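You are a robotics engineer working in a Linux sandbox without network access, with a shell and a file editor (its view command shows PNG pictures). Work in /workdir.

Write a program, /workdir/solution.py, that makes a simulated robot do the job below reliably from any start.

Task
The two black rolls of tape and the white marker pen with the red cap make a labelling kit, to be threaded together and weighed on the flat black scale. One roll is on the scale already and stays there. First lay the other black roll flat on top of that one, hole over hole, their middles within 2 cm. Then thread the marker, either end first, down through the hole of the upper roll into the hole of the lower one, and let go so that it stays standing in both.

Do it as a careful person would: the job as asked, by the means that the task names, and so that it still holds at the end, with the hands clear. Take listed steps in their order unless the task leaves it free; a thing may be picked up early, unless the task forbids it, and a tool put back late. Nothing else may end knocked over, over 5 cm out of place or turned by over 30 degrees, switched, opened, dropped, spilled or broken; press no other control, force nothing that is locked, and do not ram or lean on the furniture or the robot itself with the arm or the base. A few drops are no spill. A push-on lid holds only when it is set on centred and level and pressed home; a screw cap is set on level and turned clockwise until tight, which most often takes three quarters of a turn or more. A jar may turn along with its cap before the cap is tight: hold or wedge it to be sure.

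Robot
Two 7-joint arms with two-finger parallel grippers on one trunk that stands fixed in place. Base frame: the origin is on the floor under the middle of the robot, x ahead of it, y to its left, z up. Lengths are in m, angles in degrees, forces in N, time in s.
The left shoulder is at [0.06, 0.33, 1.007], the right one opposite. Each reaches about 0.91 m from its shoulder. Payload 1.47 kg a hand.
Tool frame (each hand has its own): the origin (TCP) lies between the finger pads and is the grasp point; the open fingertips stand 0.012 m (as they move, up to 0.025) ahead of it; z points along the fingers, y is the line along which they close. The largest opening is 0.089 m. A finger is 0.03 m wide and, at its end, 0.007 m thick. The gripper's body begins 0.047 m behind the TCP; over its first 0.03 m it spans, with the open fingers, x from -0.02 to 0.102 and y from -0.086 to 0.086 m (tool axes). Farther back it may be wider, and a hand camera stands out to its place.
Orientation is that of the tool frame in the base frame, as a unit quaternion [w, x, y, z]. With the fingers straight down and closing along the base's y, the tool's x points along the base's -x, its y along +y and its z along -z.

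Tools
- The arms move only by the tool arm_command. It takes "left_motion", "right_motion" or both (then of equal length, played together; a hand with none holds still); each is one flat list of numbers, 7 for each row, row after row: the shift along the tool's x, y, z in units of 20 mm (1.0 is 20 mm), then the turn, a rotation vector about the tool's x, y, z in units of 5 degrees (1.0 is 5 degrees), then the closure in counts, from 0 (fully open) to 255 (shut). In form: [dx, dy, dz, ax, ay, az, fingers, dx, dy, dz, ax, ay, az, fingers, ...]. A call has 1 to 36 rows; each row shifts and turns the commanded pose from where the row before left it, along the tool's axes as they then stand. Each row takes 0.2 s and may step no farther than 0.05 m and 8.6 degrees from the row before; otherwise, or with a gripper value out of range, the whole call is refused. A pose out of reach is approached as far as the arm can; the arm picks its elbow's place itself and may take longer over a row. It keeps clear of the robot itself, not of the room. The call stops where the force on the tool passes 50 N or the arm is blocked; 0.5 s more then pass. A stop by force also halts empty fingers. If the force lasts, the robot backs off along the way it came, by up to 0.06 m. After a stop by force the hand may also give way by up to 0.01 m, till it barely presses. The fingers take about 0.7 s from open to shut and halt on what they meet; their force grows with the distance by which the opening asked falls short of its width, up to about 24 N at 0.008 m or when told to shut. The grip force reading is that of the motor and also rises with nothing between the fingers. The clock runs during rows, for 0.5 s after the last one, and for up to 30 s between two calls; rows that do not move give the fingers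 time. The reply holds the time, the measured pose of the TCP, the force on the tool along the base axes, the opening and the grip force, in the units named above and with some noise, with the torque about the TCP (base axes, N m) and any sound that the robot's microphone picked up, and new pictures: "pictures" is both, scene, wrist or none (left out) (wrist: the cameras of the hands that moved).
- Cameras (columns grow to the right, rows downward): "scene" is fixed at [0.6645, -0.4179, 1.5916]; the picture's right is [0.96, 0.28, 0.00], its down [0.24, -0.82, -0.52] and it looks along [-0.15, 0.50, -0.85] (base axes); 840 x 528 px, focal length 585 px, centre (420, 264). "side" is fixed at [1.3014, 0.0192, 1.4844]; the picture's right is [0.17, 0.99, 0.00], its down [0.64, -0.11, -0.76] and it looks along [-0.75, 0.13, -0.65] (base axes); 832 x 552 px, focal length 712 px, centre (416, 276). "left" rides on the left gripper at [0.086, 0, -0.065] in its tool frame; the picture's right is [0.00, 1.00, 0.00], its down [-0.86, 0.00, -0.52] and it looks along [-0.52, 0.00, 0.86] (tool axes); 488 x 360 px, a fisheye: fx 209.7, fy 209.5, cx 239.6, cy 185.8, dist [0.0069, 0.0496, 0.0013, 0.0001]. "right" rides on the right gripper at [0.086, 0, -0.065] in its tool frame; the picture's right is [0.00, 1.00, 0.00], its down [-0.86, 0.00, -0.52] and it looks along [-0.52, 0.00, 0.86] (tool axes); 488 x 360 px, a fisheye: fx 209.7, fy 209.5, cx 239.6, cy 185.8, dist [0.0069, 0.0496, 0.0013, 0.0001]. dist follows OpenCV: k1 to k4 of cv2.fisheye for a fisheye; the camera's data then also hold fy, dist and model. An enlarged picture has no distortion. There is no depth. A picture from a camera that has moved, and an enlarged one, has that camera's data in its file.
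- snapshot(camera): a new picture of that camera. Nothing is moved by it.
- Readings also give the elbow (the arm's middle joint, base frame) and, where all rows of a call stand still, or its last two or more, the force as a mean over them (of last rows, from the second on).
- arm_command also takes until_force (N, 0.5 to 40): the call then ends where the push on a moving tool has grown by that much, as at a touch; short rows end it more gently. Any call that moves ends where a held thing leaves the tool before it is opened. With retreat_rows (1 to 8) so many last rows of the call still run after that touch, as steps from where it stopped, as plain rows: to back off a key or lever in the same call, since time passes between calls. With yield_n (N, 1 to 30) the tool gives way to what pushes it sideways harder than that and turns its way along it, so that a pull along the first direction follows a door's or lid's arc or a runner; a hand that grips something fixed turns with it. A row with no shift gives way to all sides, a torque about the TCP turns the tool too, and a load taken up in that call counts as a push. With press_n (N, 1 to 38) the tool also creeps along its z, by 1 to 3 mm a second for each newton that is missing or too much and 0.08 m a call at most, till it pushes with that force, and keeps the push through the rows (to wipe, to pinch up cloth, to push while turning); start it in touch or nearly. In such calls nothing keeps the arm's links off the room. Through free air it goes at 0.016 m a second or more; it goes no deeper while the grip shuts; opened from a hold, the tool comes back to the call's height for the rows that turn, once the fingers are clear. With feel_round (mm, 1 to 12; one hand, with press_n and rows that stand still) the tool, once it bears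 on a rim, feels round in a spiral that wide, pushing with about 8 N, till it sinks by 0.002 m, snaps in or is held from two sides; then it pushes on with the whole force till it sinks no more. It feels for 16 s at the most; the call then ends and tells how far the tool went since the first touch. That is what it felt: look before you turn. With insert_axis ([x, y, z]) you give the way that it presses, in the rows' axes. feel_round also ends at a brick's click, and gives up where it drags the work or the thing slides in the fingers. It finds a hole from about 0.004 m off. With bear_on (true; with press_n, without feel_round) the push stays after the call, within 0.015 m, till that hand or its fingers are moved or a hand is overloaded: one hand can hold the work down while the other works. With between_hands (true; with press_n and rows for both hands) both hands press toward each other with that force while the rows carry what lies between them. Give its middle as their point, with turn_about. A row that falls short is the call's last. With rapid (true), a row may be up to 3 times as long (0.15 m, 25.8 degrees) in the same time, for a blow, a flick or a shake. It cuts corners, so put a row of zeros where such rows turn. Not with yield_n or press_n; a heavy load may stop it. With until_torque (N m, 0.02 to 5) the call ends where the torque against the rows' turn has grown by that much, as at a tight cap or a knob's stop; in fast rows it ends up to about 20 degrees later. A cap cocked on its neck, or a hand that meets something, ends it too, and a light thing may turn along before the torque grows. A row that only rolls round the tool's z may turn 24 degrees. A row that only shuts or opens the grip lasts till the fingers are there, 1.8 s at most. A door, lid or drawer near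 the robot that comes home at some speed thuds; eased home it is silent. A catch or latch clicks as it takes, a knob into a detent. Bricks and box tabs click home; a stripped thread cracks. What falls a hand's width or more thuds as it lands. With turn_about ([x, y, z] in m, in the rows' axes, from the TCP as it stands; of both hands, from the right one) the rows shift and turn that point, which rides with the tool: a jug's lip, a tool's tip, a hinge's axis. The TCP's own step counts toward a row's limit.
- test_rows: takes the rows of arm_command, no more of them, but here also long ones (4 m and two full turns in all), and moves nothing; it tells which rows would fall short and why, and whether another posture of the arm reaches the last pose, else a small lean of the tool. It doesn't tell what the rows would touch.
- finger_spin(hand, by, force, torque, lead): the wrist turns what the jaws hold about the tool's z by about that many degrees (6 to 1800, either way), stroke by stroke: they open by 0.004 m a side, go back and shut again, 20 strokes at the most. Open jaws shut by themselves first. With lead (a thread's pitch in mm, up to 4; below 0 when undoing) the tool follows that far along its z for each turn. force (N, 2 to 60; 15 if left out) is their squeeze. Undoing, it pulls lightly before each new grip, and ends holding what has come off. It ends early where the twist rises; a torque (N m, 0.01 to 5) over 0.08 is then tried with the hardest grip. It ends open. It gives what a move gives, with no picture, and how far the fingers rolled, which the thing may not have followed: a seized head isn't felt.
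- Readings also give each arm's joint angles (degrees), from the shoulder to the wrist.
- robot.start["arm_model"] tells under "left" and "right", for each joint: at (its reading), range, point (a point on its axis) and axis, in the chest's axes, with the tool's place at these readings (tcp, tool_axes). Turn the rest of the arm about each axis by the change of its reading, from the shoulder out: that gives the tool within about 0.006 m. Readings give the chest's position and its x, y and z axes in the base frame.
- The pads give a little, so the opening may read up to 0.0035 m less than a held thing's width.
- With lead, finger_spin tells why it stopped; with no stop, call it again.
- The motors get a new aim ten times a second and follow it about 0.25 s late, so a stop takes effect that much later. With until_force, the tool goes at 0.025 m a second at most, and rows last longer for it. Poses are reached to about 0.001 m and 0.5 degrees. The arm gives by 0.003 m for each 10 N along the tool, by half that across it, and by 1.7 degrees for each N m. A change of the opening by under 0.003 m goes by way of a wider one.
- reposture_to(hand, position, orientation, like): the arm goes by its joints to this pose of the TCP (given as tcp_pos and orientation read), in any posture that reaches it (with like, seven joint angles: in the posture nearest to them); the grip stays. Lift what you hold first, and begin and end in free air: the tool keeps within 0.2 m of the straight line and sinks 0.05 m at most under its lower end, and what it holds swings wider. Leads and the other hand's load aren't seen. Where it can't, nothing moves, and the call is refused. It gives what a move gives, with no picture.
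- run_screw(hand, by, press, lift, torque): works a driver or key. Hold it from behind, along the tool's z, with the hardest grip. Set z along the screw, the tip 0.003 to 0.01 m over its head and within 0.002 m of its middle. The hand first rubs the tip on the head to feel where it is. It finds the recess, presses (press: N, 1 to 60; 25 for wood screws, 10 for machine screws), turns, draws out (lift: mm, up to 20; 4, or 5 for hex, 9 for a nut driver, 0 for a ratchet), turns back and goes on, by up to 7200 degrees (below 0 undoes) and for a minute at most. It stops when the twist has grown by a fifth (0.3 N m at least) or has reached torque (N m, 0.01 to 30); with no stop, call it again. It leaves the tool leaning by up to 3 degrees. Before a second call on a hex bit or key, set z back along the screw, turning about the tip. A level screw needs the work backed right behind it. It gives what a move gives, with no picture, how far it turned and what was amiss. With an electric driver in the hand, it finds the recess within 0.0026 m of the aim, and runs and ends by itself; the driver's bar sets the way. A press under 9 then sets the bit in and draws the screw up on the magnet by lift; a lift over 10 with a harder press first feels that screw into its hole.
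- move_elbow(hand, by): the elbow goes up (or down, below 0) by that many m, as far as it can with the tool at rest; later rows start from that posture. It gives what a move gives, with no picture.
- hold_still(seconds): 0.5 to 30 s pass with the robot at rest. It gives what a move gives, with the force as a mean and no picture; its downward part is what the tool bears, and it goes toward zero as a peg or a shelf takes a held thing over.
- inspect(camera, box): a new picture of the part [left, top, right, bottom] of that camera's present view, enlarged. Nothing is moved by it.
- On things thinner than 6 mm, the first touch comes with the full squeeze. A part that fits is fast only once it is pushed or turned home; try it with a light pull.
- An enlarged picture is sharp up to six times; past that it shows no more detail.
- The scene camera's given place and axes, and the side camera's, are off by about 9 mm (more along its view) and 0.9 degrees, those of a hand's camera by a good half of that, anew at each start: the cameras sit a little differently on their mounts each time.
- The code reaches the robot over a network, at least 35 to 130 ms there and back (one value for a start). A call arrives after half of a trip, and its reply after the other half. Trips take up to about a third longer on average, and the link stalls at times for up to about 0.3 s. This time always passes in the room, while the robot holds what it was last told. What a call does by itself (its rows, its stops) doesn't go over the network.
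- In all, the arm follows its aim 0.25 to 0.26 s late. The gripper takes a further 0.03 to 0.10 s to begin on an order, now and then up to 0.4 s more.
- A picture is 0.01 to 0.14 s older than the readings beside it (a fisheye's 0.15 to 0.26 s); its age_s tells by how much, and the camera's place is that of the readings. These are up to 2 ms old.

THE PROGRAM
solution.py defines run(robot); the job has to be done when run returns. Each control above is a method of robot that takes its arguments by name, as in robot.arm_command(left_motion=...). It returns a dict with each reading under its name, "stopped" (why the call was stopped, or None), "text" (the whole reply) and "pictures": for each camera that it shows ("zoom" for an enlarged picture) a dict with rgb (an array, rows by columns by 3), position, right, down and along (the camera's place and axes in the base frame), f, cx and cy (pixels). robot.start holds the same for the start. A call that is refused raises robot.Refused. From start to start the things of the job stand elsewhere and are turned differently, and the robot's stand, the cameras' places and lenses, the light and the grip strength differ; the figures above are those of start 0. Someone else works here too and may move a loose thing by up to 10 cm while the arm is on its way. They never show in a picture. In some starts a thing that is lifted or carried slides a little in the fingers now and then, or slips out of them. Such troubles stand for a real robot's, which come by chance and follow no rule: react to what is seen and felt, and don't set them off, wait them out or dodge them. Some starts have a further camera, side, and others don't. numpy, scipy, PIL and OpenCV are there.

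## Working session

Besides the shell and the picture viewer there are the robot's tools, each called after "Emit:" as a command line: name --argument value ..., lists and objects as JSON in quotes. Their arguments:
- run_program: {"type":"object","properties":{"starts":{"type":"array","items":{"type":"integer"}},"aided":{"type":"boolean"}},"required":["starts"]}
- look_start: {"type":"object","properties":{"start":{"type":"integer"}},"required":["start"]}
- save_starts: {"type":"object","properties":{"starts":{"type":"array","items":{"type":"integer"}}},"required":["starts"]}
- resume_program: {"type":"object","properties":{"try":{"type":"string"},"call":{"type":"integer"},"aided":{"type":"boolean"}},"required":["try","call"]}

Start 0 reads:
t: 0.0
left_tcp_pos: [0.4468, 0.6719, 0.9831]
left_orientation: [0.0, 0.0, 1.0, 0.0]
left_wrist_force: [-0.1, -0.2, 0.6]
left_wrist_torque: [-0.03, -0.01, 0.02]
left_grip_width: 0.0885
left_gripper_force: 0.0
left_joint angles: [-38.0, 8.3, -3.8, 104.2, 0.6, 67.5, 138.1]
left_elbow: [0.1316, 0.3891, 1.2879]
right_tcp_pos: [0.4047, -0.2245, 1.0428]
right_orientation: [0.0, 0.001, 1.0, 0.0]
right_wrist_force: [0.2, -0.2, 0.1]
right_wrist_torque: [0.04, -0.01, 0.01]
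right_grip_width: 0.0886
right_gripper_force: 0.1
right_joint angles: [77.6, -36.9, -45.7, 125.7, -25.7, 82.8, -138.3]
right_elbow: [0.0637, -0.4816, 1.2615]
chest position: [-0.0001, 0.0, 1.0069]
chest axes: [[1.0, -0.0002, 0.0], [0.0002, 1.0, 0.0], [0.0, 0.0, 1.0]]
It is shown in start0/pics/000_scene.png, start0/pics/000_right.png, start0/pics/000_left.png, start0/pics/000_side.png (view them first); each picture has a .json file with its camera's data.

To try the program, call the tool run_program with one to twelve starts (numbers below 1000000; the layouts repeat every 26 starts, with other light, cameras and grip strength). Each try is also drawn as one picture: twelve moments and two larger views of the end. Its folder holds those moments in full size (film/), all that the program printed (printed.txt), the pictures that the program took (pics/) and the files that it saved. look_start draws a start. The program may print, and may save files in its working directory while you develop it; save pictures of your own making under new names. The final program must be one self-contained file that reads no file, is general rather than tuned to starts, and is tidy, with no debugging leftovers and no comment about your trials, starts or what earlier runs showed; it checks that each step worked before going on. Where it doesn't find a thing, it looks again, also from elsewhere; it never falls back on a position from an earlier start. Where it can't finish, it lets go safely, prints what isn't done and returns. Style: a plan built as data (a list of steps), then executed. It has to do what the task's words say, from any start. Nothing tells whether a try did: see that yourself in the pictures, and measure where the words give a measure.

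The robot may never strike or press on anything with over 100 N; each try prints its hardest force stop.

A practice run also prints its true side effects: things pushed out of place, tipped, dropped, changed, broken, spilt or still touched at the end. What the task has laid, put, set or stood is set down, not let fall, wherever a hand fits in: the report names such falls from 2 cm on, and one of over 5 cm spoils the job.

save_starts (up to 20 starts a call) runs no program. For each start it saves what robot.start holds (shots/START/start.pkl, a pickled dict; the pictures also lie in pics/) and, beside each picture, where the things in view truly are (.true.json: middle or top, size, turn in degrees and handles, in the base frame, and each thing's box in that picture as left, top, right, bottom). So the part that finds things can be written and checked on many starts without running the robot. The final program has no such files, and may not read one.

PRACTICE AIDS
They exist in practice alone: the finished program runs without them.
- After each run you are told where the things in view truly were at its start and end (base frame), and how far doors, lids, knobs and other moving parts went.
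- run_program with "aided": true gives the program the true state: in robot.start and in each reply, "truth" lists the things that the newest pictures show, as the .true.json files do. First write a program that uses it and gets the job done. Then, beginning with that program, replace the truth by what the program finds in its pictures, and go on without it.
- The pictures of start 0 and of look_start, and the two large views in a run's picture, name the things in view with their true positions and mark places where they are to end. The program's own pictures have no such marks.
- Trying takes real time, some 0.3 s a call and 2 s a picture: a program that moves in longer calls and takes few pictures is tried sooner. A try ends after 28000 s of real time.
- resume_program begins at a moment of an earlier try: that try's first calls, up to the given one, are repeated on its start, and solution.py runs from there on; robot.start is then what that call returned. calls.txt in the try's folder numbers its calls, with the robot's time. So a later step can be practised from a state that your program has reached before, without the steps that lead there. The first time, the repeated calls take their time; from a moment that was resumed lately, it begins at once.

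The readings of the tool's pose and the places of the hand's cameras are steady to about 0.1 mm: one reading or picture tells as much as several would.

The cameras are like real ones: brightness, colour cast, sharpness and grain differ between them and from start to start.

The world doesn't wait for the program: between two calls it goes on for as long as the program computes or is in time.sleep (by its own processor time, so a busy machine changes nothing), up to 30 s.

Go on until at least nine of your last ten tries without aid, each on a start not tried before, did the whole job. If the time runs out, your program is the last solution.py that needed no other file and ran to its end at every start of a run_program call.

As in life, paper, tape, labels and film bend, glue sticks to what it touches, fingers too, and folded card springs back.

```bash
cd /workdir; ls -laR . | head -60; nproc; free -g; python3 -c "import cv2, scipy, numpy; print(cv2.__version__, scipy.__version__, numpy.__version__)"; pip list 2>/dev/null
```

```text
.:
total 16
drwxr-xr-x  4 agent agent 4096 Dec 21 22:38 .
drwxr-xr-x 22 root  root  4096 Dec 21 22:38 ..
drwxr-xr-x  2 agent agent 4096 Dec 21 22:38 pics
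drwxr-xr-x  3 agent agent 4096 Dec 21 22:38 start0

./pics:
total 8
drwxr-xr-x 2 agent agent 4096 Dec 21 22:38 .
drwxr-xr-x 4 agent agent 4096 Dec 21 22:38 ..

./start0:
total 12
drwxr-xr-x 3 agent agent 4096 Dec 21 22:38 .
drwxr-xr-x 4 agent agent 4096 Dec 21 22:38 ..
drwxr-xr-x 2 agent agent 4096 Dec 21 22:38 pics

./start0/pics:
total 1592
drwxr-xr-x 2 agent agent   4096 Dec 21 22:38 .
drwxr-xr-x 3 agent agent   4096 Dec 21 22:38 ..
-rw-r--r-- 1 agent agent    270 Jan  1  1970 000_left.json
-rw-r--r-- 1 agent agent 230237 Jan  1  1970 000_left.png
-rw-r--r-- 1 agent agent    272 Jan  1  1970 000_right.json
-rw-r--r-- 1 agent agent 236729 Jan  1  1970 000_right.png
-rw-r--r-- 1 agent agent    196 Jan  1  1970 000_scene.json
-rw-r--r-- 1 agent agent 592717 Jan  1  1970 000_scene.png
-rw-r--r-- 1 agent agent    195 Jan  1  1970 000_side.json
-rw-r--r-- 1 agent agent 538435 Jan  1  1970 000_side.png
2
               total        used        free      shared  buff/cache   available
Mem:               3           0           3           0           0           3
Swap:              0           0           0
4.12.0 1.16.1 2.3.5
```

View /workdir/start0/pics/000_scene.png

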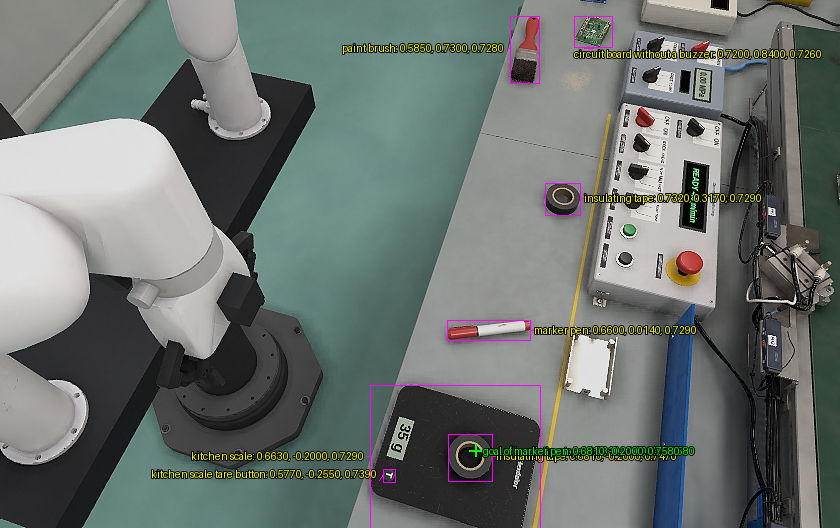

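View /workdir/start0/pics/000_right.png

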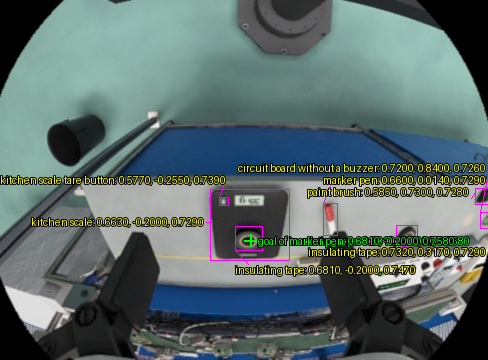

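View /workdir/start0/pics/000_left.png

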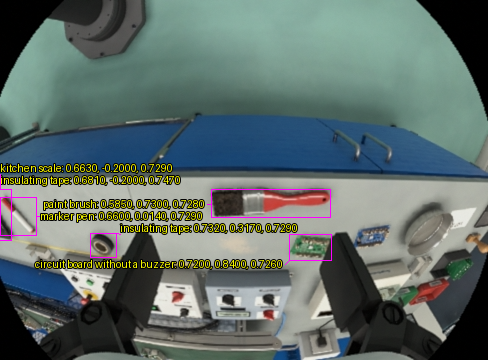

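View /workdir/start0/pics/000_side.png

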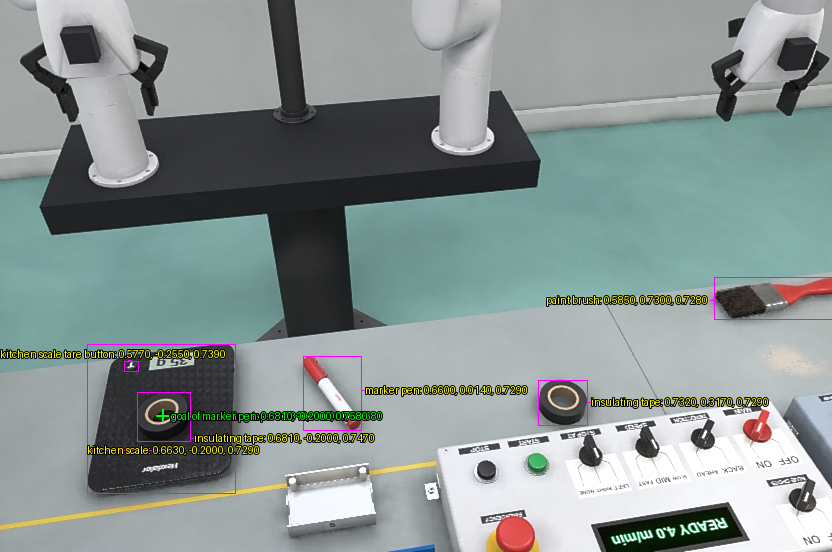

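Emit:
save_starts --starts '[0,1,2,3,4,5,6,7,8,9,10,11,12]'

```text
shots/0: start.pkl, pics/000_scene.true.json, pics/000_right.true.json, pics/000_left.true.json, pics/000_side.true.json
shots/1: start.pkl, pics/000_scene.true.json, pics/000_right.true.json, pics/000_left.true.json, pics/000_side.true.json
shots/2: start.pkl, pics/000_scene.true.json, pics/000_right.true.json, pics/000_left.true.json, pics/000_side.true.json
shots/3: start.pkl, pics/000_scene.true.json, pics/000_right.true.json, pics/000_left.true.json, pics/000_side.true.json
shots/4: start.pkl, pics/000_scene.true.json, pics/000_right.true.json, pics/000_left.true.json, pics/000_side.true.json
shots/5: start.pkl, pics/000_scene.true.json, pics/000_right.true.json, pics/000_left.true.json, pics/000_side.true.json
shots/6: start.pkl, pics/000_scene.true.json, pics/000_right.true.json, pics/000_left.true.json, pics/000_side.true.json
shots/7: start.pkl, pics/000_scene.true.json, pics/000_right.true.json, pics/000_left.true.json, pics/000_side.true.json
shots/8: start.pkl, pics/000_scene.true.json, pics/000_right.true.json, pics/000_left.true.json, pics/000_side.true.json
shots/9: start.pkl, pics/000_scene.true.json, pics/000_right.true.json, pics/000_left.true.json, pics/000_side.true.json
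shots/10: start.pkl, pics/000_scene.true.json, pics/000_right.true.json, pics/000_left.true.json, pics/000_side.true.json
shots/11: start.pkl, pics/000_scene.true.json, pics/000_right.true.json, pics/000_left.true.json, pics/000_side.true.json
shots/12: start.pkl, pics/000_scene.true.json, pics/000_right.true.json, pics/000_left.true.json, pics/000_side.true.json
```

```bash
cd /workdir; cat start0/pics/*.json; ls -R shots | head -40
```

```text
{"position": [0.3595, 0.6722, 1.0469], "right": [0.0001, 1.0, 0.0003], "down": [0.8558, -0.0002, 0.5173], "along": [0.5173, 0.0002, -0.8558], "f": 209.7, "cx": 239.6, "cy": 185.8, "fy": 209.5, "dist": [0.0069, 0.0496, 0.0013, 0.0001], "model": "fisheye", "age_s": 0.189}{"position": [0.3184, -0.2242, 1.1086], "right": [0.0005, 1.0, 0.0002], "down": [0.8553, -0.0006, 0.5181], "along": [0.5181, -0.0001, -0.8553], "f": 209.7, "cx": 239.6, "cy": 185.8, "fy": 209.5, "dist": [0.0069, 0.0496, 0.0013, 0.0001], "model": "fisheye", "age_s": 0.228}{"position": [0.6645, -0.4179, 1.5916], "right": [0.9591, 0.283, 0.0], "down": [0.2417, -0.819, -0.5204], "along": [-0.1473, 0.4992, -0.8539], "f": 585.3, "cx": 420.0, "cy": 264.0, "age_s": 0.062}{"position": [1.3014, 0.0192, 1.4844], "right": [0.1714, 0.9852, 0.0], "down": [0.6422, -0.1117, -0.7583], "along": [-0.7471, 0.13, -0.6519], "f": 712.5, "cx": 416.0, "cy": 276.0, "age_s": 0.092}shots:
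0
1
10
11
12
2
3
4
5
6
7
8
9

shots/0:
pics
start.pkl

shots/0/pics:
000_left.json
000_left.png
000_left.true.json
000_right.json
000_right.png
000_right.true.json
000_scene.json
000_scene.png
000_scene.true.json
000_side.json
000_side.png
000_side.true.json

shots/1:
pics
start.pkl

shots/1/pics:
000_left.json
000_left.png
```

Emit:
save_starts --starts '[13,14,15,16,17,18,19,20,21,22,23,24,25,26,27,28,29,30,31,32]'

```text
shots/13: start.pkl, pics/000_scene.true.json, pics/000_right.true.json, pics/000_left.true.json, pics/000_side.true.json
shots/14: start.pkl, pics/000_scene.true.json, pics/000_right.true.json, pics/000_left.true.json, pics/000_side.true.json
shots/15: start.pkl, pics/000_scene.true.json, pics/000_right.true.json, pics/000_left.true.json, pics/000_side.true.json
shots/16: start.pkl, pics/000_scene.true.json, pics/000_right.true.json, pics/000_left.true.json, pics/000_side.true.json
shots/17: start.pkl, pics/000_scene.true.json, pics/000_right.true.json, pics/000_left.true.json, pics/000_side.true.json
shots/18: start.pkl, pics/000_scene.true.json, pics/000_right.true.json, pics/000_left.true.json, pics/000_side.true.json
shots/19: start.pkl, pics/000_scene.true.json, pics/000_right.true.json, pics/000_left.true.json, pics/000_side.true.json
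shots/20: start.pkl, pics/000_scene.true.json, pics/000_right.true.json, pics/000_left.true.json, pics/000_side.true.json
shots/21: start.pkl, pics/000_scene.true.json, pics/000_right.true.json, pics/000_left.true.json, pics/000_side.true.json
shots/22: start.pkl, pics/000_scene.true.json, pics/000_right.true.json, pics/000_left.true.json, pics/000_side.true.json
shots/23: start.pkl, pics/000_scene.true.json, pics/000_right.true.json, pics/000_left.true.json, pics/000_side.true.json
shots/24: start.pkl, pics/000_scene.true.json, pics/000_right.true.json, pics/000_left.true.json, pics/000_side.true.json
shots/25: start.pkl, pics/000_scene.true.json, pics/000_right.true.json, pics/000_left.true.json, pics/000_side.true.json
shots/26: start.pkl, pics/000_scene.true.json, pics/000_right.true.json, pics/000_left.true.json, pics/000_side.true.json
shots/27: start.pkl, pics/000_scene.true.json, pics/000_right.true.json, pics/000_left.true.json, pics/000_side.true.json
shots/28: start.pkl, pics/000_scene.true.json, pics/000_right.true.json, pics/000_left.true.json, pics/000_side.true.json
shots/29: start.pkl, pics/000_scene.true.json, pics/000_right.true.json, pics/000_left.true.json, pics/000_side.true.json
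shots/30: start.pkl, pics/000_scene.true.json, pics/000_right.true.json, pics/000_left.true.json, pics/000_side.true.json
shots/31: start.pkl, pics/000_scene.true.json, pics/000_right.true.json, pics/000_left.true.json, pics/000_side.true.json
shots/32: start.pkl, pics/000_scene.true.json, pics/000_right.true.json, pics/000_left.true.json, pics/000_side.true.json
```

```bash
cd /workdir; cat shots/0/pics/000_scene.true.json; echo; python3 -c "
import pickle
d=pickle.load(open('shots/0/start.pkl','rb'))
for k,v in d.items():
    if k=='pictures':
        for c,p in v.items(): print(c,{a:(b if a!='rgb' else b.shape) for a,b in p.items()})
    else: print(k,':',v)
"
```

```text
{"time_s": 0.0, "things": [{"name": "insulating tape", "centre": [0.732, 0.317, 0.729], "size": [0.062, 0.062, 0.019], "yaw": 119.0, "tilt": 0, "foot_top_z": [0.72, 0.739], "box": [545, 183, 580, 215]}, {"name": "insulating tape", "centre": [0.681, -0.2, 0.747], "size": [0.062, 0.062, 0.019], "yaw": -90.0, "tilt": 0, "foot_top_z": [0.738, 0.757], "box": [448, 434, 492, 481]}, {"name": "marker pen", "centre": [0.66, 0.014, 0.729], "size": [0.135, 0.02, 0.018], "yaw": -156.0, "tilt": 0, "foot_top_z": [0.72, 0.738], "box": [447, 320, 530, 340]}, {"name": "paint brush", "centre": [0.585, 0.73, 0.728], "size": [0.22, 0.051, 0.017], "yaw": -86.0, "tilt": 0, "foot_top_z": [0.72, 0.737], "handles": [[0.581, 0.794, 0.728]], "box": [510, 16, 539, 83]}, {"name": "kitchen scale tare button", "centre": [0.577, -0.255, 0.739], "handles": [[0.577, -0.255, 0.741]], "moves": "slides", "axis": [0.0, 0.0, -1.0], "now": -0.0, "shut_open": [0.0, 0.002], "box": [383, 469, 395, 482]}, {"name": "kitchen scale", "centre": [0.663, -0.2, 0.729], "size": [0.17, 0.22, 0.018], "yaw": -90.0, "tilt": 0, "foot_top_z": [0.72, 0.738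], "box": [370, 385, 540, 528]}, {"name": "circuit board without a buzzer", "centre": [0.72, 0.84, 0.726], "size": [0.062, 0.094, 0.012], "yaw": -10.0, "tilt": 0, "foot_top_z": [0.72, 0.732], "box": [574, 16, 612, 47]}]}
stopped : None
text : t: 0.0
left_tcp_pos: [0.4468, 0.6719, 0.9831]
left_orientation: [0.0, 0.0, 1.0, 0.0]
left_wrist_force: [-0.1, -0.2, 0.6]
left_wrist_torque: [-0.03, -0.01, 0.02]
left_grip_width: 0.0885
left_gripper_force: 0.0
left_joint angles: [-38.0, 8.3, -3.8, 104.2, 0.6, 67.5, 138.1]
left_elbow: [0.1316, 0.3891, 1.2879]
right_tcp_pos: [0.4047, -0.2245, 1.0428]
right_orientation: [0.0, 0.001, 1.0, 0.0]
right_wrist_force: [0.2, -0.2, 0.1]
right_wrist_torque: [0.04, -0.01, 0.01]
right_grip_width: 0.0886
right_gripper_force: 0.1
right_joint angles: [77.6, -36.9, -45.7, 125.7, -25.7, 82.8, -138.3]
right_elbow: [0.0637, -0.4816, 1.2615]
chest position: [-0.0001, 0.0, 1.0069]
chest axes: [[1.0, -0.0002, 0.0], [0.0002, 1.0, 0.0], [0.0, 0.0, 1.0]]
t : 0.0
left_tcp_pos : [0.4468, 0.6719, 0.9831]
left_orientation : [0.0, 0.0, 1.0, 0.0]
left_wrist_force : [-0.1, -0.2, 0.6]
left_wrist_torque : [-0.03, -0.01, 0.02]
left_grip_width : 0.0885
left_gripper_force : 0.0
left_joint angles : [-38.0, 8.3, -3.8, 104.2, 0.6, 67.5, 138.1]
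left_elbow : [0.1316, 0.3891, 1.2879]
right_tcp_pos : [0.4047, -0.2245, 1.0428]
right_orientation : [0.0, 0.001, 1.0, 0.0]
right_wrist_force : [0.2, -0.2, 0.1]
right_wrist_torque : [0.04, -0.01, 0.01]
right_grip_width : 0.0886
right_gripper_force : 0.1
right_joint angles : [77.6, -36.9, -45.7, 125.7, -25.7, 82.8, -138.3]
right_elbow : [0.0637, -0.4816, 1.2615]
chest position : [-0.0001, 0.0, 1.0069]
chest axes : [[1.0, -0.0002, 0.0], [0.0002, 1.0, 0.0], [0.0, 0.0, 1.0]]
scene {'position': array([ 0.6645, -0.4179,  1.5916]), 'right': array([0.9591, 0.283 , 0.    ]), 'down': array([ 0.2417, -0.819 , -0.5204]), 'along': array([-0.1473,  0.4992, -0.8539]), 'f': 585.3, 'cx': 420.0, 'cy': 264.0, 'age_s': 0.062, 'rgb': (528, 840, 3)}
right {'position': array([ 0.3184, -0.2242,  1.1086]), 'right': array([5.e-04, 1.e+00, 2.e-04]), 'down': array([ 8.553e-01, -6.000e-04,  5.181e-01]), 'along': array([ 5.181e-01, -1.000e-04, -8.553e-01]), 'f': 209.7, 'cx': 239.6, 'cy': 185.8, 'fy': 209.5, 'dist': array([0.0069, 0.0496, 0.0013, 0.0001]), 'model': 'fisheye', 'age_s': 0.228, 'rgb': (360, 488, 3)}
left {'position': array([0.3595, 0.6722, 1.0469]), 'right': array([1.e-04, 1.e+00, 3.e-04]), 'down': array([ 8.558e-01, -2.000e-04,  5.173e-01]), 'along': array([ 5.173e-01,  2.000e-04, -8.558e-01]), 'f': 209.7, 'cx': 239.6, 'cy': 185.8, 'fy': 209.5, 'dist': array([0.0069, 0.0496, 0.0013, 0.0001]), 'model': 'fisheye', 'age_s': 0.189, 'rgb': (360, 488, 3)}
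side {'position': array([1.3014, 0.0192, 1.4844]), 'right': array([0.1714, 0.9852, 0.    ]), 'down': array([ 0.6422, -0.1117, -0.7583]), 'along': array([-0.7471,  0.13  , -0.6519]), 'f': 712.5, 'cx': 416.0, 'cy': 276.0, 'age_s': 0.092, 'rgb': (552, 832, 3)}
arm_model : {'left': {'at': [-37.97, 8.29, -3.77, 104.24, 0.59, 67.49, 138.08], 'range': [[-175.0, 175.0], [-116.0, 118.0], [-175.0, 175.0], [-3.0, 181.0], [-175.0, 175.0], [-95.0, 178.0], [-175.0, 175.0]], 'point': [[0.06, 0.33, 0.0], [0.06, 0.33, 0.0], [0.0933, 0.356, 0.2899], [0.132, 0.3906, 0.2824], [0.3901, 0.6212, 0.2229], [0.3901, 0.6212, 0.2229], [0.4466, 0.672, 0.1259]], 'axis': [[0.0, 0.0, -1.0], [-0.6152, 0.7884, 0.0], [-0.1137, -0.0887, -0.9896], [-0.6651, 0.7467, 0.0095], [-0.6874, -0.6172, 0.3828], [-0.6681, 0.7441, 0.0], [0.0, 0.0, 1.0]], 'slides': [False, False, False, False, False, False, False], 'tcp': [0.4466, 0.672, -0.0239], 'tool_axes': [[-1.0, 0.0001, 0.0], [0.0001, 1.0, 0.0], [0.0, 0.0, -1.0]]}, 'right': {'at': [77.57, -36.95, -45.72, 125.66, -25.75, 82.81, -138.27], 'range': [[-175.0, 175.0], [-116.0, 118.0], [-175.0, 175.0], [-3.0, 181.0], [-175.0, 175.0], [-95.0, 178.0], [-175.0, 175.0]], 'point': [[0.06, -0.33, 0.0], [0.06, -0.33, 0.0], [0.0221, -0.502, 0.2342], [0.0651, -0.4815, 0.2562], [0.3478, -0.2748, 0.2827], [0.3478, -0.2748, 0.2827], [0.4046, -0.2243, 0.1857]], 'axis': [[0.0, 0.0, 1.0], [-0.9766, 0.2152, 0.0], [-0.1293, -0.587, 0.7992], [-0.5587, 0.709, 0.4303], [0.7411, 0.6597, -0.1249], [-0.665, 0.7468, -0.0008], [0.0008, -0.0004, -1.0]], 'slides': [False, False, False, False, False, False, False], 'tcp': [0.4047, -0.2244, 0.0359], 'tool_axes': [[-1.0, 0.0007, -0.0008], [0.0007, 1.0, -0.0004], [0.0008, -0.0004, -1.0]]}}
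```

```bash
cd /workdir; cat > survey.py <<'E'
import pickle, json, glob, numpy as np, cv2, os
def truth(s):
    th={}
    for f in glob.glob(f'shots/{s}/pics/*.true.json'):
        for t in json.load(open(f))['things']:
            th[(t['name'],tuple(t['centre']))]=t
    return list(th.values())
if __name__=='__main__':
  for s in range(33):
    d=pickle.load(open(f'shots/{s}/start.pkl','rb'))
    print(s, list(d['pictures']), 'L',d['left_tcp_pos'],d['left_orientation'],'R',d['right_tcp_pos'],d['right_orientation'],d['chest position'], d['pictures']['scene']['position'], d['pictures']['scene']['rgb'].shape)
    for t in truth(s):
        if t['name'] in('insulating tape','marker pen','kitchen scale'):
            print('    ',t['name'],t['centre'],t['size'],t['yaw'],t['tilt'],t['foot_top_z'])
    print('     others:',[(t['name'],t['centre'][:2]) for t in truth(s) if t['name'] not in('insulating tape','marker pen','kitchen scale','kitchen scale tare button')])
E
python3 survey.py
```

```text
0 ['scene', 'right', 'left', 'side'] L [0.4468, 0.6719, 0.9831] [0.0, 0.0, 1.0, 0.0] R [0.4047, -0.2245, 1.0428] [0.0, 0.001, 1.0, 0.0] [-0.0001, 0.0, 1.0069] [ 0.6645 -0.4179  1.5916] (528, 840, 3)
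     insulating tape [0.732, 0.317, 0.729] [0.062, 0.062, 0.019] 119.0 0 [0.72, 0.739]
     insulating tape [0.681, -0.2, 0.747] [0.062, 0.062, 0.019] -90.0 0 [0.738, 0.757]
     marker pen [0.66, 0.014, 0.729] [0.135, 0.02, 0.018] -156.0 0 [0.72, 0.738]
     kitchen scale [0.663, -0.2, 0.729] [0.17, 0.22, 0.018] -90.0 0 [0.72, 0.738]
     others: [('paint brush', [0.585, 0.73]), ('circuit board without a buzzer', [0.72, 0.84])]
1 ['scene', 'right', 'left', 'side'] L [0.435, 0.1585, 1.0213] [0.0, 0.0, 1.0, 0.0] R [0.4071, -0.2204, 1.0789] [0.0, 0.0, 1.0, 0.0] [0.0001, 0.0, 1.007] [0.7391 0.5206 1.4668] (528, 840, 3)
     insulating tape [0.692, 0.233, 0.729] [0.062, 0.062, 0.019] -94.0 0 [0.72, 0.739]
     insulating tape [0.668, -0.223, 0.747] [0.062, 0.062, 0.019] -90.0 0 [0.738, 0.757]
     marker pen [0.703, 0.082, 0.729] [0.135, 0.02, 0.018] -170.0 0 [0.72, 0.738]
     kitchen scale [0.65, -0.223, 0.729] [0.17, 0.22, 0.018] -90.0 0 [0.72, 0.738]
     others: [('black stop button', [0.8, 0.23])]
2 ['scene', 'right', 'left', 'side'] L [0.4101, 0.5242, 1.0758] [0.0, 0.0, 1.0, 0.0] R [0.4674, -0.4197, 1.0276] [0.0, 0.0, 1.0, 0.0] [0.0, -0.0002, 1.0072] [1.0108 0.4119 1.6182] (528, 840, 3)
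     insulating tape [0.685, 0.181, 0.729] [0.062, 0.062, 0.019] 121.0 0 [0.72, 0.739]
     insulating tape [0.668, -0.345, 0.747] [0.062, 0.062, 0.019] -90.0 0 [0.738, 0.757]
     marker pen [0.517, -0.122, 0.729] [0.135, 0.02, 0.018] 115.0 0 [0.72, 0.738]
     kitchen scale [0.65, -0.345, 0.729] [0.17, 0.22, 0.018] -90.0 0 [0.72, 0.738]
     others: [('paint brush', [0.535, 0.78])]
3 ['scene', 'right', 'left', 'side'] L [0.4989, 0.6021, 0.9798] [0.0, 0.0, 1.0, 0.0] R [0.4156, -0.3273, 1.0597] [0.0, 0.0, 1.0, 0.0] [-0.0001, 0.0001, 1.0069] [1.1738 0.2728 1.6967] (528, 840, 3)
     insulating tape [0.862, 0.034, 0.729] [0.062, 0.062, 0.019] 87.0 0 [0.72, 0.739]
     insulating tape [0.718, -0.264, 0.747] [0.062, 0.062, 0.019] -90.0 0 [0.738, 0.757]
     marker pen [0.604, -0.08, 0.729] [0.135, 0.02, 0.018] 69.0 0 [0.72, 0.738]
     kitchen scale [0.7, -0.264, 0.729] [0.17, 0.22, 0.018] -90.0 0 [0.72, 0.738]
     others: [('paint brush', [0.585, 0.78]), ('main switch', [0.85, 0.565]), ('right clamp valve', [0.85, 0.695]), ('direction switch', [0.85, 0.495]), ('speed dial', [0.85, 0.425]), ('circuit board without a buzzer', [0.72, 0.89]), ('left clamp valve', [0.85, 0.795])]
4 ['scene', 'right', 'left', 'side'] L [0.4911, 0.6136, 1.0257] [0.0, 0.0, 1.0, 0.0] R [0.511, -0.2743, 0.9722] [0.0, 0.0, 1.0, 0.0] [-0.0001, -0.0001, 1.0072] [1.1932 0.6555 1.4022] (528, 840, 3)
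     insulating tape [0.809, 0.112, 0.729] [0.062, 0.062, 0.019] 167.0 0 [0.72, 0.739]
     insulating tape [0.668, -0.239, 0.747] [0.062, 0.062, 0.019] -90.0 0 [0.738, 0.757]
     marker pen [0.598, -0.098, 0.729] [0.135, 0.02, 0.018] 173.0 0 [0.72, 0.738]
     kitchen scale [0.65, -0.239, 0.729] [0.17, 0.22, 0.018] -90.0 0 [0.72, 0.738]
     others: [('paint brush', [0.535, 0.83]), ('main switch', [0.8, 0.615]), ('direction switch', [0.8, 0.545]), ('right clamp valve', [0.8, 0.745]), ('speed dial', [0.8, 0.475]), ('station selector', [0.8, 0.405])]
5 ['scene', 'right', 'left', 'side'] L [0.5487, 0.3377, 1.0359] [0.0, 0.001, 1.0, 0.0] R [0.3851, -0.0706, 1.0555] [0.0, 0.0, 1.0, 0.0] [0.0, 0.0001, 1.0071] [ 0.9438 -0.2686  1.4372] (528, 840, 3)
     insulating tape [0.645, 0.348, 0.729] [0.062, 0.062, 0.019] -139.0 0 [0.72, 0.739]
     insulating tape [0.718, -0.056, 0.747] [0.062, 0.062, 0.019] -90.0 0 [0.738, 0.757]
     marker pen [0.626, 0.171, 0.729] [0.135, 0.02, 0.018] 142.0 0 [0.72, 0.738]
     others: [('green start button', [0.85, 0.34]), ('station selector', [0.85, 0.405]), ('black stop button', [0.85, 0.28]), ('speed dial', [0.85, 0.475]), ('direction switch', [0.85, 0.545])]
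6 ['scene', 'right', 'left', 'side'] L [0.4113, 0.5224, 1.0613] [0.0, 0.0, 1.0, 0.0] R [0.3051, -0.2454, 0.9755] [0.0, 0.0, 1.0, 0.0] [0.0001, 0.0, 1.0068] [1.1112 0.116  1.6612] (528, 840, 3)
     insulating tape [0.796, -0.007, 0.729] [0.062, 0.062, 0.019] 64.0 0 [0.72, 0.739]
     insulating tape [0.668, -0.329, 0.747] [0.062, 0.062, 0.019] -90.0 0 [0.738, 0.757]
     marker pen [0.538, -0.013, 0.729] [0.135, 0.02, 0.018] -49.0 0 [0.72, 0.738]
     kitchen scale [0.65, -0.329, 0.729] [0.17, 0.22, 0.018] -90.0 0 [0.72, 0.738]
     others: [('paint brush', [0.535, 0.73])]
7 ['scene', 'right', 'left', 'side'] L [0.5231, 0.5578, 0.9825] [0.0, 0.0, 1.0, 0.0] R [0.3939, -0.3577, 1.0792] [0.0, 0.0, 1.0, 0.0] [0.0, 0.0002, 1.007] [0.8569 0.6956 1.5595] (528, 840, 3)
     insulating tape [0.71, 0.02, 0.729] [0.062, 0.062, 0.019] -64.0 0 [0.72, 0.739]
     insulating tape [0.618, -0.357, 0.747] [0.062, 0.062, 0.019] -90.0 0 [0.738, 0.757]
     marker pen [0.585, -0.071, 0.729] [0.135, 0.02, 0.018] 54.0 0 [0.72, 0.738]
     kitchen scale [0.6, -0.357, 0.729] [0.17, 0.22, 0.018] -90.0 0 [0.72, 0.738]
     others: [('main switch', [0.75, 0.515]), ('paint brush', [0.485, 0.73]), ('right clamp valve', [0.75, 0.645]), ('direction switch', [0.75, 0.445]), ('speed dial', [0.75, 0.375]), ('left clamp valve', [0.75, 0.745]), ('blue spot switch', [0.845, 0.515]), ('station selector', [0.75, 0.305]), ('circuit board without a buzzer', [0.62, 0.84]), ('air supply valve', [0.842, 0.755]), ('green start button', [0.75, 0.24])]
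8 ['scene', 'right', 'left', 'side'] L [0.422, 0.1902, 1.0284] [0.0, 0.0, 1.0, 0.0] R [0.4352, -0.1572, 1.0011] [0.0, 0.0, 1.0, 0.0] [0.0001, -0.0, 1.0071] [ 1.0596 -0.1126  1.4206] (528, 840, 3)
     insulating tape [0.642, 0.308, 0.729] [0.062, 0.062, 0.019] -38.0 0 [0.72, 0.739]
     insulating tape [0.668, -0.117, 0.747] [0.062, 0.062, 0.019] -90.0 0 [0.738, 0.757]
     marker pen [0.533, 0.103, 0.729] [0.135, 0.02, 0.018] -134.0 0 [0.72, 0.738]
     kitchen scale [0.65, -0.117, 0.729] [0.17, 0.22, 0.018] -90.0 0 [0.72, 0.738]
     others: []
9 ['scene', 'right', 'left', 'side'] L [0.4445, 0.1291, 1.0526] [0.0, 0.0, 1.0, 0.0] R [0.4244, -0.1845, 1.049] [0.001, 0.001, 1.0, 0.0] [-0.0002, 0.0001, 1.0069] [ 0.7796 -0.3683  1.493 ] (528, 840, 3)
     insulating tape [0.534, 0.034, 0.729] [0.062, 0.062, 0.019] -80.0 0 [0.72, 0.739]
     insulating tape [0.664, -0.15, 0.747] [0.062, 0.062, 0.019] -90.0 0 [0.738, 0.757]
     marker pen [0.548, 0.132, 0.729] [0.135, 0.02, 0.018] -2.0 0 [0.72, 0.738]
     kitchen scale [0.646, -0.15, 0.729] [0.17, 0.22, 0.018] -90.0 0 [0.72, 0.738]
     others: [('black stop button', [0.75, 0.23]), ('green start button', [0.75, 0.29])]
10 ['scene', 'right', 'left', 'side'] L [0.4628, -0.0048, 1.0723] [0.0, 0.0, 1.0, 0.0] R [0.4209, -0.4195, 1.0401] [0.0, 0.0, 1.0, 0.0] [0.0, -0.0001, 1.0069] [ 0.8267 -0.5711  1.5022] (528, 840, 3)
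     insulating tape [0.755, -0.038, 0.729] [0.062, 0.062, 0.019] 134.0 0 [0.72, 0.739]
     insulating tape [0.668, -0.386, 0.747] [0.062, 0.062, 0.019] -90.0 0 [0.738, 0.757]
     marker pen [0.602, -0.115, 0.729] [0.135, 0.02, 0.018] -7.0 0 [0.72, 0.738]
     kitchen scale [0.65, -0.386, 0.729] [0.17, 0.22, 0.018] -90.0 0 [0.72, 0.738]
     others: []
11 ['scene', 'right', 'left', 'side'] L [0.4835, 0.2271, 1.0075] [0.001, 0.0, 1.0, 0.0] R [0.4314, -0.167, 1.0038] [0.0, 0.0, 1.0, 0.0] [0.0, 0.0001, 1.0069] [1.2043 0.0119 1.2952] (528, 840, 3)
     insulating tape [0.686, 0.054, 0.729] [0.062, 0.062, 0.019] 126.0 0 [0.72, 0.739]
     insulating tape [0.668, -0.171, 0.747] [0.062, 0.062, 0.019] -90.0 0 [0.738, 0.757]
     marker pen [0.626, 0.221, 0.729] [0.135, 0.02, 0.018] 59.0 0 [0.72, 0.738]
     kitchen scale [0.65, -0.171, 0.729] [0.17, 0.22, 0.018] -90.0 0 [0.72, 0.738]
     others: [('green start button', [0.8, 0.24]), ('black stop button', [0.8, 0.18]), ('station selector', [0.8, 0.305]), ('speed dial', [0.8, 0.375]), ('direction switch', [0.8, 0.445])]
12 ['scene', 'right', 'left', 'side'] L [0.5131, 0.1013, 0.9873] [0.0, 0.0, 1.0, 0.0] R [0.4113, -0.2123, 1.0724] [0.0, 0.0, 1.0, 0.0] [-0.0002, -0.0, 1.0072] [ 1.0128 -0.384   1.3705] (528, 840, 3)
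     insulating tape [0.694, 0.106, 0.729] [0.062, 0.062, 0.019] 144.0 0 [0.72, 0.739]
     insulating tape [0.668, -0.234, 0.747] [0.062, 0.062, 0.019] -90.0 0 [0.738, 0.757]
     marker pen [0.529, 0.086, 0.729] [0.135, 0.02, 0.018] 113.0 0 [0.72, 0.738]
     kitchen scale [0.65, -0.234, 0.729] [0.17, 0.22, 0.018] -90.0 0 [0.72, 0.738]
     others: [('black stop button', [0.8, 0.23]), ('green start button', [0.8, 0.29]), ('number five board carrier', [0.815, -0.034]), ('station selector', [0.8, 0.355]), ('red emergency stop', [0.895, 0.235])]
13 ['scene', 'right', 'left', 'side'] L [0.3996, 0.2333, 1.06] [0.0, 0.0, 1.0, 0.0] R [0.443, -0.1333, 1.0091] [0.0, 0.0, 1.0, 0.0] [-0.0001, 0.0002, 1.007] [0.982  0.2716 1.4116] (528, 840, 3)
     insulating tape [0.572, 0.286, 0.729] [0.062, 0.062, 0.019] -101.0 0 [0.72, 0.739]
     insulating tape [0.56, -0.1, 0.747] [0.062, 0.062, 0.019] -90.0 0 [0.738, 0.757]
     marker pen [0.559, 0.11, 0.729] [0.135, 0.02, 0.018] 166.0 0 [0.72, 0.738]
     kitchen scale [0.542, -0.1, 0.729] [0.17, 0.22, 0.018] -90.0 0 [0.72, 0.738]
     others: []
14 ['scene', 'right', 'left', 'side'] L [0.4394, 0.145, 1.042] [0.0, 0.0, 1.0, 0.0] R [0.4614, -0.3536, 1.0479] [0.0, 0.0, 1.0, 0.0] [0.0, 0.0001, 1.0071] [ 1.0427 -0.4572  1.3   ] (528, 840, 3)
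     insulating tape [0.52, 0.056, 0.729] [0.062, 0.062, 0.019] 120.0 0 [0.72, 0.739]
     insulating tape [0.668, -0.238, 0.747] [0.062, 0.062, 0.019] -90.0 0 [0.738, 0.757]
     marker pen [0.674, -0.003, 0.729] [0.135, 0.02, 0.018] -1.0 0 [0.72, 0.738]
     kitchen scale [0.65, -0.238, 0.729] [0.17, 0.22, 0.018] -90.0 0 [0.72, 0.738]
     others: []
15 ['scene', 'right', 'left', 'side'] L [0.4794, 0.2825, 1.034] [0.0, 0.0, 1.0, 0.0] R [0.4446, -0.1285, 1.0234] [0.0, 0.0, 1.0, 0.0] [-0.0001, -0.0, 1.0071] [0.999  0.3072 1.3961] (528, 840, 3)
     insulating tape [0.649, 0.258, 0.729] [0.062, 0.062, 0.019] 21.0 0 [0.72, 0.739]
     insulating tape [0.591, -0.1, 0.747] [0.062, 0.062, 0.019] -90.0 0 [0.738, 0.757]
     marker pen [0.564, 0.121, 0.729] [0.135, 0.02, 0.018] -158.0 0 [0.72, 0.738]
     kitchen scale [0.573, -0.1, 0.729] [0.17, 0.22, 0.018] -90.0 0 [0.72, 0.738]
     others: [('black stop button', [0.8, 0.28]), ('green start button', [0.8, 0.34]), ('station selector', [0.8, 0.405]), ('number five board carrier', [0.738, 0.1]), ('speed dial', [0.8, 0.475])]
16 ['scene', 'right', 'left', 'side'] L [0.4461, 0.1227, 1.0127] [0.0, 0.0, 1.0, 0.0] R [0.4766, -0.3737, 0.9693] [0.0, 0.001, 1.0, -0.001] [-0.0001, 0.0, 1.0071] [0.8956 0.1702 1.4915] (528, 840, 3)
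     insulating tape [0.599, 0.137, 0.729] [0.062, 0.062, 0.019] -114.0 0 [0.72, 0.739]
     insulating tape [0.618, -0.27, 0.747] [0.062, 0.062, 0.019] -90.0 0 [0.738, 0.757]
     marker pen [0.522, -0.102, 0.729] [0.135, 0.02, 0.018] 177.0 0 [0.72, 0.738]
     kitchen scale [0.6, -0.27, 0.729] [0.17, 0.22, 0.018] -90.0 0 [0.72, 0.738]
     others: [('black stop button', [0.75, 0.28]), ('green start button', [0.75, 0.34])]
17 ['scene', 'right', 'left', 'side'] L [0.403, 0.5373, 1.0463] [0.0, 0.0, 1.0, 0.0] R [0.523, -0.3164, 1.0057] [0.0, 0.001, 1.0, 0.0] [-0.0001, 0.0001, 1.0069] [1.0895 0.6361 1.5004] (528, 840, 3)
     insulating tape [0.827, 0.076, 0.729] [0.062, 0.062, 0.019] -54.0 0 [0.72, 0.739]
     insulating tape [0.668, -0.27, 0.747] [0.062, 0.062, 0.019] -90.0 0 [0.738, 0.757]
     marker pen [0.582, -0.112, 0.729] [0.135, 0.02, 0.018] 44.0 0 [0.72, 0.738]
     kitchen scale [0.65, -0.27, 0.729] [0.17, 0.22, 0.018] -90.0 0 [0.72, 0.738]
     others: [('paint brush', [0.535, 0.78])]
18 ['scene', 'right', 'left', 'side'] L [0.3442, 0.6124, 1.0561] [0.0, 0.0, 1.0, 0.0] R [0.4363, -0.1556, 1.0642] [0.001, 0.001, 1.0, 0.0] [-0.0001, 0.0, 1.007] [0.9004 0.7489 1.5857] (528, 840, 3)
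     insulating tape [0.748, 0.368, 0.729] [0.062, 0.062, 0.019] 25.0 0 [0.72, 0.739]
     insulating tape [0.718, -0.156, 0.747] [0.062, 0.062, 0.019] -90.0 0 [0.738, 0.757]
     marker pen [0.74, 0.037, 0.729] [0.135, 0.02, 0.018] 6.0 0 [0.72, 0.738]
     kitchen scale [0.7, -0.156, 0.729] [0.17, 0.22, 0.018] -90.0 0 [0.72, 0.738]
     others: []
19 ['scene', 'right', 'left', 'side'] L [0.5056, 0.5904, 1.02] [0.0, 0.0, 1.0, 0.0] R [0.4736, -0.3377, 1.026] [0.0, 0.0, 1.0, 0.0] [0.0, 0.0002, 1.0071] [ 1.3308 -0.6806  1.604 ] (528, 840, 3)
     insulating tape [0.777, -0.021, 0.729] [0.062, 0.062, 0.019] 26.0 0 [0.72, 0.739]
     insulating tape [0.718, -0.253, 0.747] [0.062, 0.062, 0.019] -90.0 0 [0.738, 0.757]
     marker pen [0.647, -0.118, 0.729] [0.135, 0.02, 0.018] 18.0 0 [0.72, 0.738]
     kitchen scale [0.7, -0.253, 0.729] [0.17, 0.22, 0.018] -90.0 0 [0.72, 0.738]
     others: [('paint brush', [0.585, 0.78]), ('main switch', [0.85, 0.565]), ('direction switch', [0.85, 0.495]), ('right clamp valve', [0.85, 0.695]), ('speed dial', [0.85, 0.425])]
20 ['scene', 'right', 'left', 'side'] L [0.4483, 0.1155, 1.0417] [0.0, 0.0, 1.0, 0.0] R [0.4998, -0.3229, 0.9917] [0.0, 0.0, 1.0, 0.0] [-0.0, -0.0001, 1.0069] [ 1.103  -0.0919  1.4118] (528, 840, 3)
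     insulating tape [0.586, 0.223, 0.729] [0.062, 0.062, 0.019] -78.0 0 [0.72, 0.739]
     insulating tape [0.618, -0.305, 0.747] [0.062, 0.062, 0.019] -90.0 0 [0.738, 0.757]
     marker pen [0.499, 0.039, 0.729] [0.135, 0.02, 0.018] 136.0 0 [0.72, 0.738]
     kitchen scale [0.6, -0.305, 0.729] [0.17, 0.22, 0.018] -90.0 0 [0.72, 0.738]
     others: [('black stop button', [0.75, 0.18]), ('green start button', [0.75, 0.24]), ('number five board carrier', [0.765, -0.105]), ('station selector', [0.75, 0.305])]
21 ['scene', 'right', 'left', 'side'] L [0.4307, 0.1692, 1.0573] [0.0, 0.0, 1.0, 0.0] R [0.3993, -0.2336, 1.072] [0.0, 0.0, 1.0, 0.0] [-0.0002, -0.0001, 1.007] [ 0.9862 -0.2765  1.4502] (528, 840, 3)
     insulating tape [0.571, 0.132, 0.729] [0.062, 0.062, 0.019] 132.0 0 [0.72, 0.739]
     insulating tape [0.668, -0.218, 0.747] [0.062, 0.062, 0.019] -90.0 0 [0.738, 0.757]
     marker pen [0.667, 0.055, 0.729] [0.135, 0.02, 0.018] -87.0 0 [0.72, 0.738]
     kitchen scale [0.65, -0.218, 0.729] [0.17, 0.22, 0.018] -90.0 0 [0.72, 0.738]
     others: []
22 ['scene', 'right', 'left', 'side'] L [0.4471, 0.1196, 1.0004] [0.0, 0.0, 1.0, 0.0] R [0.4172, -0.2714, 1.0787] [0.0, 0.0, 1.0, 0.0] [0.0002, -0.0002, 1.0072] [ 0.7186 -0.544   1.4191] (528, 840, 3)
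     insulating tape [0.66, 0.163, 0.729] [0.062, 0.062, 0.019] 149.0 0 [0.72, 0.739]
     insulating tape [0.666, -0.2, 0.747] [0.062, 0.062, 0.019] -90.0 0 [0.738, 0.757]
     marker pen [0.55, -0.049, 0.729] [0.135, 0.02, 0.018] 12.0 0 [0.72, 0.738]
     kitchen scale [0.648, -0.2, 0.729] [0.17, 0.22, 0.018] -90.0 0 [0.72, 0.738]
     others: [('black stop button', [0.75, 0.18]), ('green start button', [0.75, 0.24]), ('station selector', [0.75, 0.305])]
23 ['scene', 'right', 'left', 'side'] L [0.4254, 0.1821, 1.0047] [0.0, 0.0, 1.0, 0.0] R [0.4101, -0.2141, 1.026] [0.0, 0.0, 1.0, 0.0] [0.0, 0.0001, 1.007] [ 0.8525 -0.5892  1.2955] (528, 840, 3)
     insulating tape [0.589, 0.207, 0.729] [0.062, 0.062, 0.019] -53.0 0 [0.72, 0.739]
     insulating tape [0.668, -0.215, 0.747] [0.062, 0.062, 0.019] -90.0 0 [0.738, 0.757]
     marker pen [0.56, 0.072, 0.729] [0.135, 0.02, 0.018] 140.0 0 [0.72, 0.738]
     kitchen scale [0.65, -0.215, 0.729] [0.17, 0.22, 0.018] -90.0 0 [0.72, 0.738]
     others: [('black stop button', [0.8, 0.23])]
24 ['scene', 'right', 'left', 'side'] L [0.4564, 0.2772, 1.038] [0.0, 0.0, 1.0, 0.0] R [0.4522, -0.0983, 0.9971] [0.0, 0.0, 1.0, 0.0] [0.0001, 0.0001, 1.0072] [1.1152 0.2071 1.2988] (528, 840, 3)
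     insulating tape [0.57, 0.35, 0.729] [0.062, 0.062, 0.019] 98.0 0 [0.72, 0.739]
     insulating tape [0.54, -0.15, 0.747] [0.062, 0.062, 0.019] -90.0 0 [0.738, 0.757]
     marker pen [0.524, 0.232, 0.729] [0.135, 0.02, 0.018] 156.0 0 [0.72, 0.738]
     kitchen scale [0.522, -0.15, 0.729] [0.17, 0.22, 0.018] -90.0 0 [0.72, 0.738]
     others: [('number five board carrier', [0.687, 0.05]), ('green start button', [0.75, 0.29]), ('black stop button', [0.75, 0.23]), ('station selector', [0.75, 0.355]), ('speed dial', [0.75, 0.425]), ('direction switch', [0.75, 0.495])]
25 ['scene', 'right', 'left', 'side'] L [0.4782, 0.1189, 1.0149] [0.0, 0.0, 1.0, 0.0] R [0.4574, -0.2457, 0.9987] [0.0, 0.0, 1.0, 0.0] [0.0002, -0.0001, 1.007] [ 1.1306 -0.135   1.3569] (528, 840, 3)
     insulating tape [0.598, 0.065, 0.729] [0.062, 0.062, 0.019] 57.0 0 [0.72, 0.739]
     insulating tape [0.668, -0.271, 0.747] [0.062, 0.062, 0.019] -90.0 0 [0.738, 0.757]
     marker pen [0.666, -0.028, 0.729] [0.135, 0.02, 0.018] -12.0 0 [0.72, 0.738]
     kitchen scale [0.65, -0.271, 0.729] [0.17, 0.22, 0.018] -90.0 0 [0.72, 0.738]
     others: [('black stop button', [0.8, 0.23]), ('green start button', [0.8, 0.29])]
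26 ['scene', 'right', 'left', 'side'] L [0.4207, 0.193, 1.0792] [0.0, 0.0, 1.0, 0.0] R [0.4099, -0.215, 1.0375] [0.001, 0.001, 1.0, 0.0] [0.0001, -0.0, 1.007] [ 0.9108 -0.3174  1.5276] (528, 840, 3)
     insulating tape [0.732, 0.317, 0.729] [0.062, 0.062, 0.019] 119.0 0 [0.72, 0.739]
     insulating tape [0.681, -0.2, 0.747] [0.062, 0.062, 0.019] -90.0 0 [0.738, 0.757]
     marker pen [0.66, 0.014, 0.729] [0.135, 0.02, 0.018] -156.0 0 [0.72, 0.738]
     kitchen scale [0.663, -0.2, 0.729] [0.17, 0.22, 0.018] -90.0 0 [0.72, 0.738]
     others: []
27 ['scene', 'right', 'left', 'side'] L [0.4545, 0.6629, 1.0111] [0.0, 0.0, 1.0, 0.0] R [0.4072, -0.2199, 1.0654] [0.0, 0.0, 1.0, 0.0] [-0.0001, 0.0, 1.0069] [ 0.8568 -0.5236  1.4275] (528, 840, 3)
     insulating tape [0.692, 0.233, 0.729] [0.062, 0.062, 0.019] -94.0 0 [0.72, 0.739]
     insulating tape [0.668, -0.223, 0.747] [0.062, 0.062, 0.019] -90.0 0 [0.738, 0.757]
     marker pen [0.703, 0.082, 0.729] [0.135, 0.02, 0.018] -170.0 0 [0.72, 0.738]
     kitchen scale [0.65, -0.223, 0.729] [0.17, 0.22, 0.018] -90.0 0 [0.72, 0.738]
     others: [('paint brush', [0.535, 0.78]), ('right clamp valve', [0.8, 0.695]), ('main switch', [0.8, 0.565]), ('circuit board without a buzzer', [0.67, 0.89]), ('left clamp valve', [0.8, 0.795]), ('direction switch', [0.8, 0.495])]
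28 ['scene', 'right', 'left', 'side'] L [0.3893, 0.042, 1.079] [0.0, 0.0, 1.0, 0.0] R [0.4171, -0.3052, 1.0301] [0.0, 0.0, 1.0, 0.0] [-0.0002, 0.0, 1.0071] [0.9369 0.4738 1.3581] (528, 840, 3)
     insulating tape [0.685, 0.181, 0.729] [0.062, 0.062, 0.019] 121.0 0 [0.72, 0.739]
     insulating tape [0.668, -0.345, 0.747] [0.062, 0.062, 0.019] -90.0 0 [0.738, 0.757]
     marker pen [0.517, -0.122, 0.729] [0.135, 0.02, 0.018] 115.0 0 [0.72, 0.738]
     kitchen scale [0.65, -0.345, 0.729] [0.17, 0.22, 0.018] -90.0 0 [0.72, 0.738]
     others: []
29 ['scene', 'right', 'left', 'side'] L [0.4862, 0.1187, 0.9758] [0.0, 0.0, 1.0, 0.0] R [0.4058, -0.2229, 1.0301] [0.001, 0.001, 1.0, 0.0] [-0.0003, 0.0, 1.007] [0.86   0.3617 1.485 ] (528, 840, 3)
     insulating tape [0.862, 0.034, 0.729] [0.062, 0.062, 0.019] 87.0 0 [0.72, 0.739]
     insulating tape [0.718, -0.264, 0.747] [0.062, 0.062, 0.019] -90.0 0 [0.738, 0.757]
     marker pen [0.604, -0.08, 0.729] [0.135, 0.02, 0.018] 69.0 0 [0.72, 0.738]
     kitchen scale [0.7, -0.264, 0.729] [0.17, 0.22, 0.018] -90.0 0 [0.72, 0.738]
     others: [('black stop button', [0.85, 0.23]), ('green start button', [0.85, 0.29])]
30 ['scene', 'right', 'left', 'side'] L [0.4914, 0.6137, 1.0198] [0.0, 0.0, 1.0, 0.0] R [0.3829, -0.26, 1.0702] [0.0, 0.0, 1.0, 0.0] [0.0001, 0.0, 1.0069] [ 0.8983 -0.5451  1.4473] (528, 840, 3)
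     insulating tape [0.809, 0.112, 0.729] [0.062, 0.062, 0.019] 167.0 0 [0.72, 0.739]
     insulating tape [0.668, -0.239, 0.747] [0.062, 0.062, 0.019] -90.0 0 [0.738, 0.757]
     marker pen [0.598, -0.098, 0.729] [0.135, 0.02, 0.018] 173.0 0 [0.72, 0.738]
     kitchen scale [0.65, -0.239, 0.729] [0.17, 0.22, 0.018] -90.0 0 [0.72, 0.738]
     others: [('paint brush', [0.535, 0.83]), ('main switch', [0.8, 0.615]), ('direction switch', [0.8, 0.545]), ('right clamp valve', [0.8, 0.745]), ('speed dial', [0.8, 0.475]), ('station selector', [0.8, 0.405])]
31 ['scene', 'right', 'left', 'side'] L [0.3812, 0.2625, 1.079] [-0.001, 0.0, 1.0, 0.0] R [0.3821, -0.0857, 1.0668] [0.0, 0.0, 1.0, 0.0] [-0.0003, 0.0, 1.007] [0.8931 0.5888 1.4465] (528, 840, 3)
     insulating tape [0.645, 0.348, 0.729] [0.062, 0.062, 0.019] -138.0 0 [0.72, 0.739]
     insulating tape [0.718, -0.056, 0.747] [0.062, 0.062, 0.019] -90.0 0 [0.738, 0.757]
     marker pen [0.626, 0.171, 0.729] [0.135, 0.02, 0.018] 142.0 0 [0.72, 0.738]
     others: []
32 ['scene', 'right', 'left', 'side'] L [0.5129, 0.5779, 1.0029] [0.0, 0.0, 1.0, 0.0] R [0.3777, -0.3187, 1.079] [0.0, 0.0, 1.0, 0.0] [0.0001, -0.0001, 1.007] [0.7442 0.6558 1.6626] (528, 840, 3)
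     insulating tape [0.796, -0.007, 0.729] [0.062, 0.062, 0.019] 64.0 0 [0.72, 0.739]
     insulating tape [0.668, -0.329, 0.747] [0.062, 0.062, 0.019] -90.0 0 [0.738, 0.757]
     marker pen [0.538, -0.013, 0.729] [0.135, 0.02, 0.018] -49.0 0 [0.72, 0.738]
     kitchen scale [0.65, -0.329, 0.729] [0.17, 0.22, 0.018] -90.0 0 [0.72, 0.738]
     others: [('paint brush', [0.535, 0.73]), ('main switch', [0.8, 0.515]), ('right clamp valve', [0.8, 0.645]), ('direction switch', [0.8, 0.445]), ('left clamp valve', [0.8, 0.745]), ('speed dial', [0.8, 0.375]), ('circuit board without a buzzer', [0.67, 0.84]), ('blue spot switch', [0.895, 0.515])]
```

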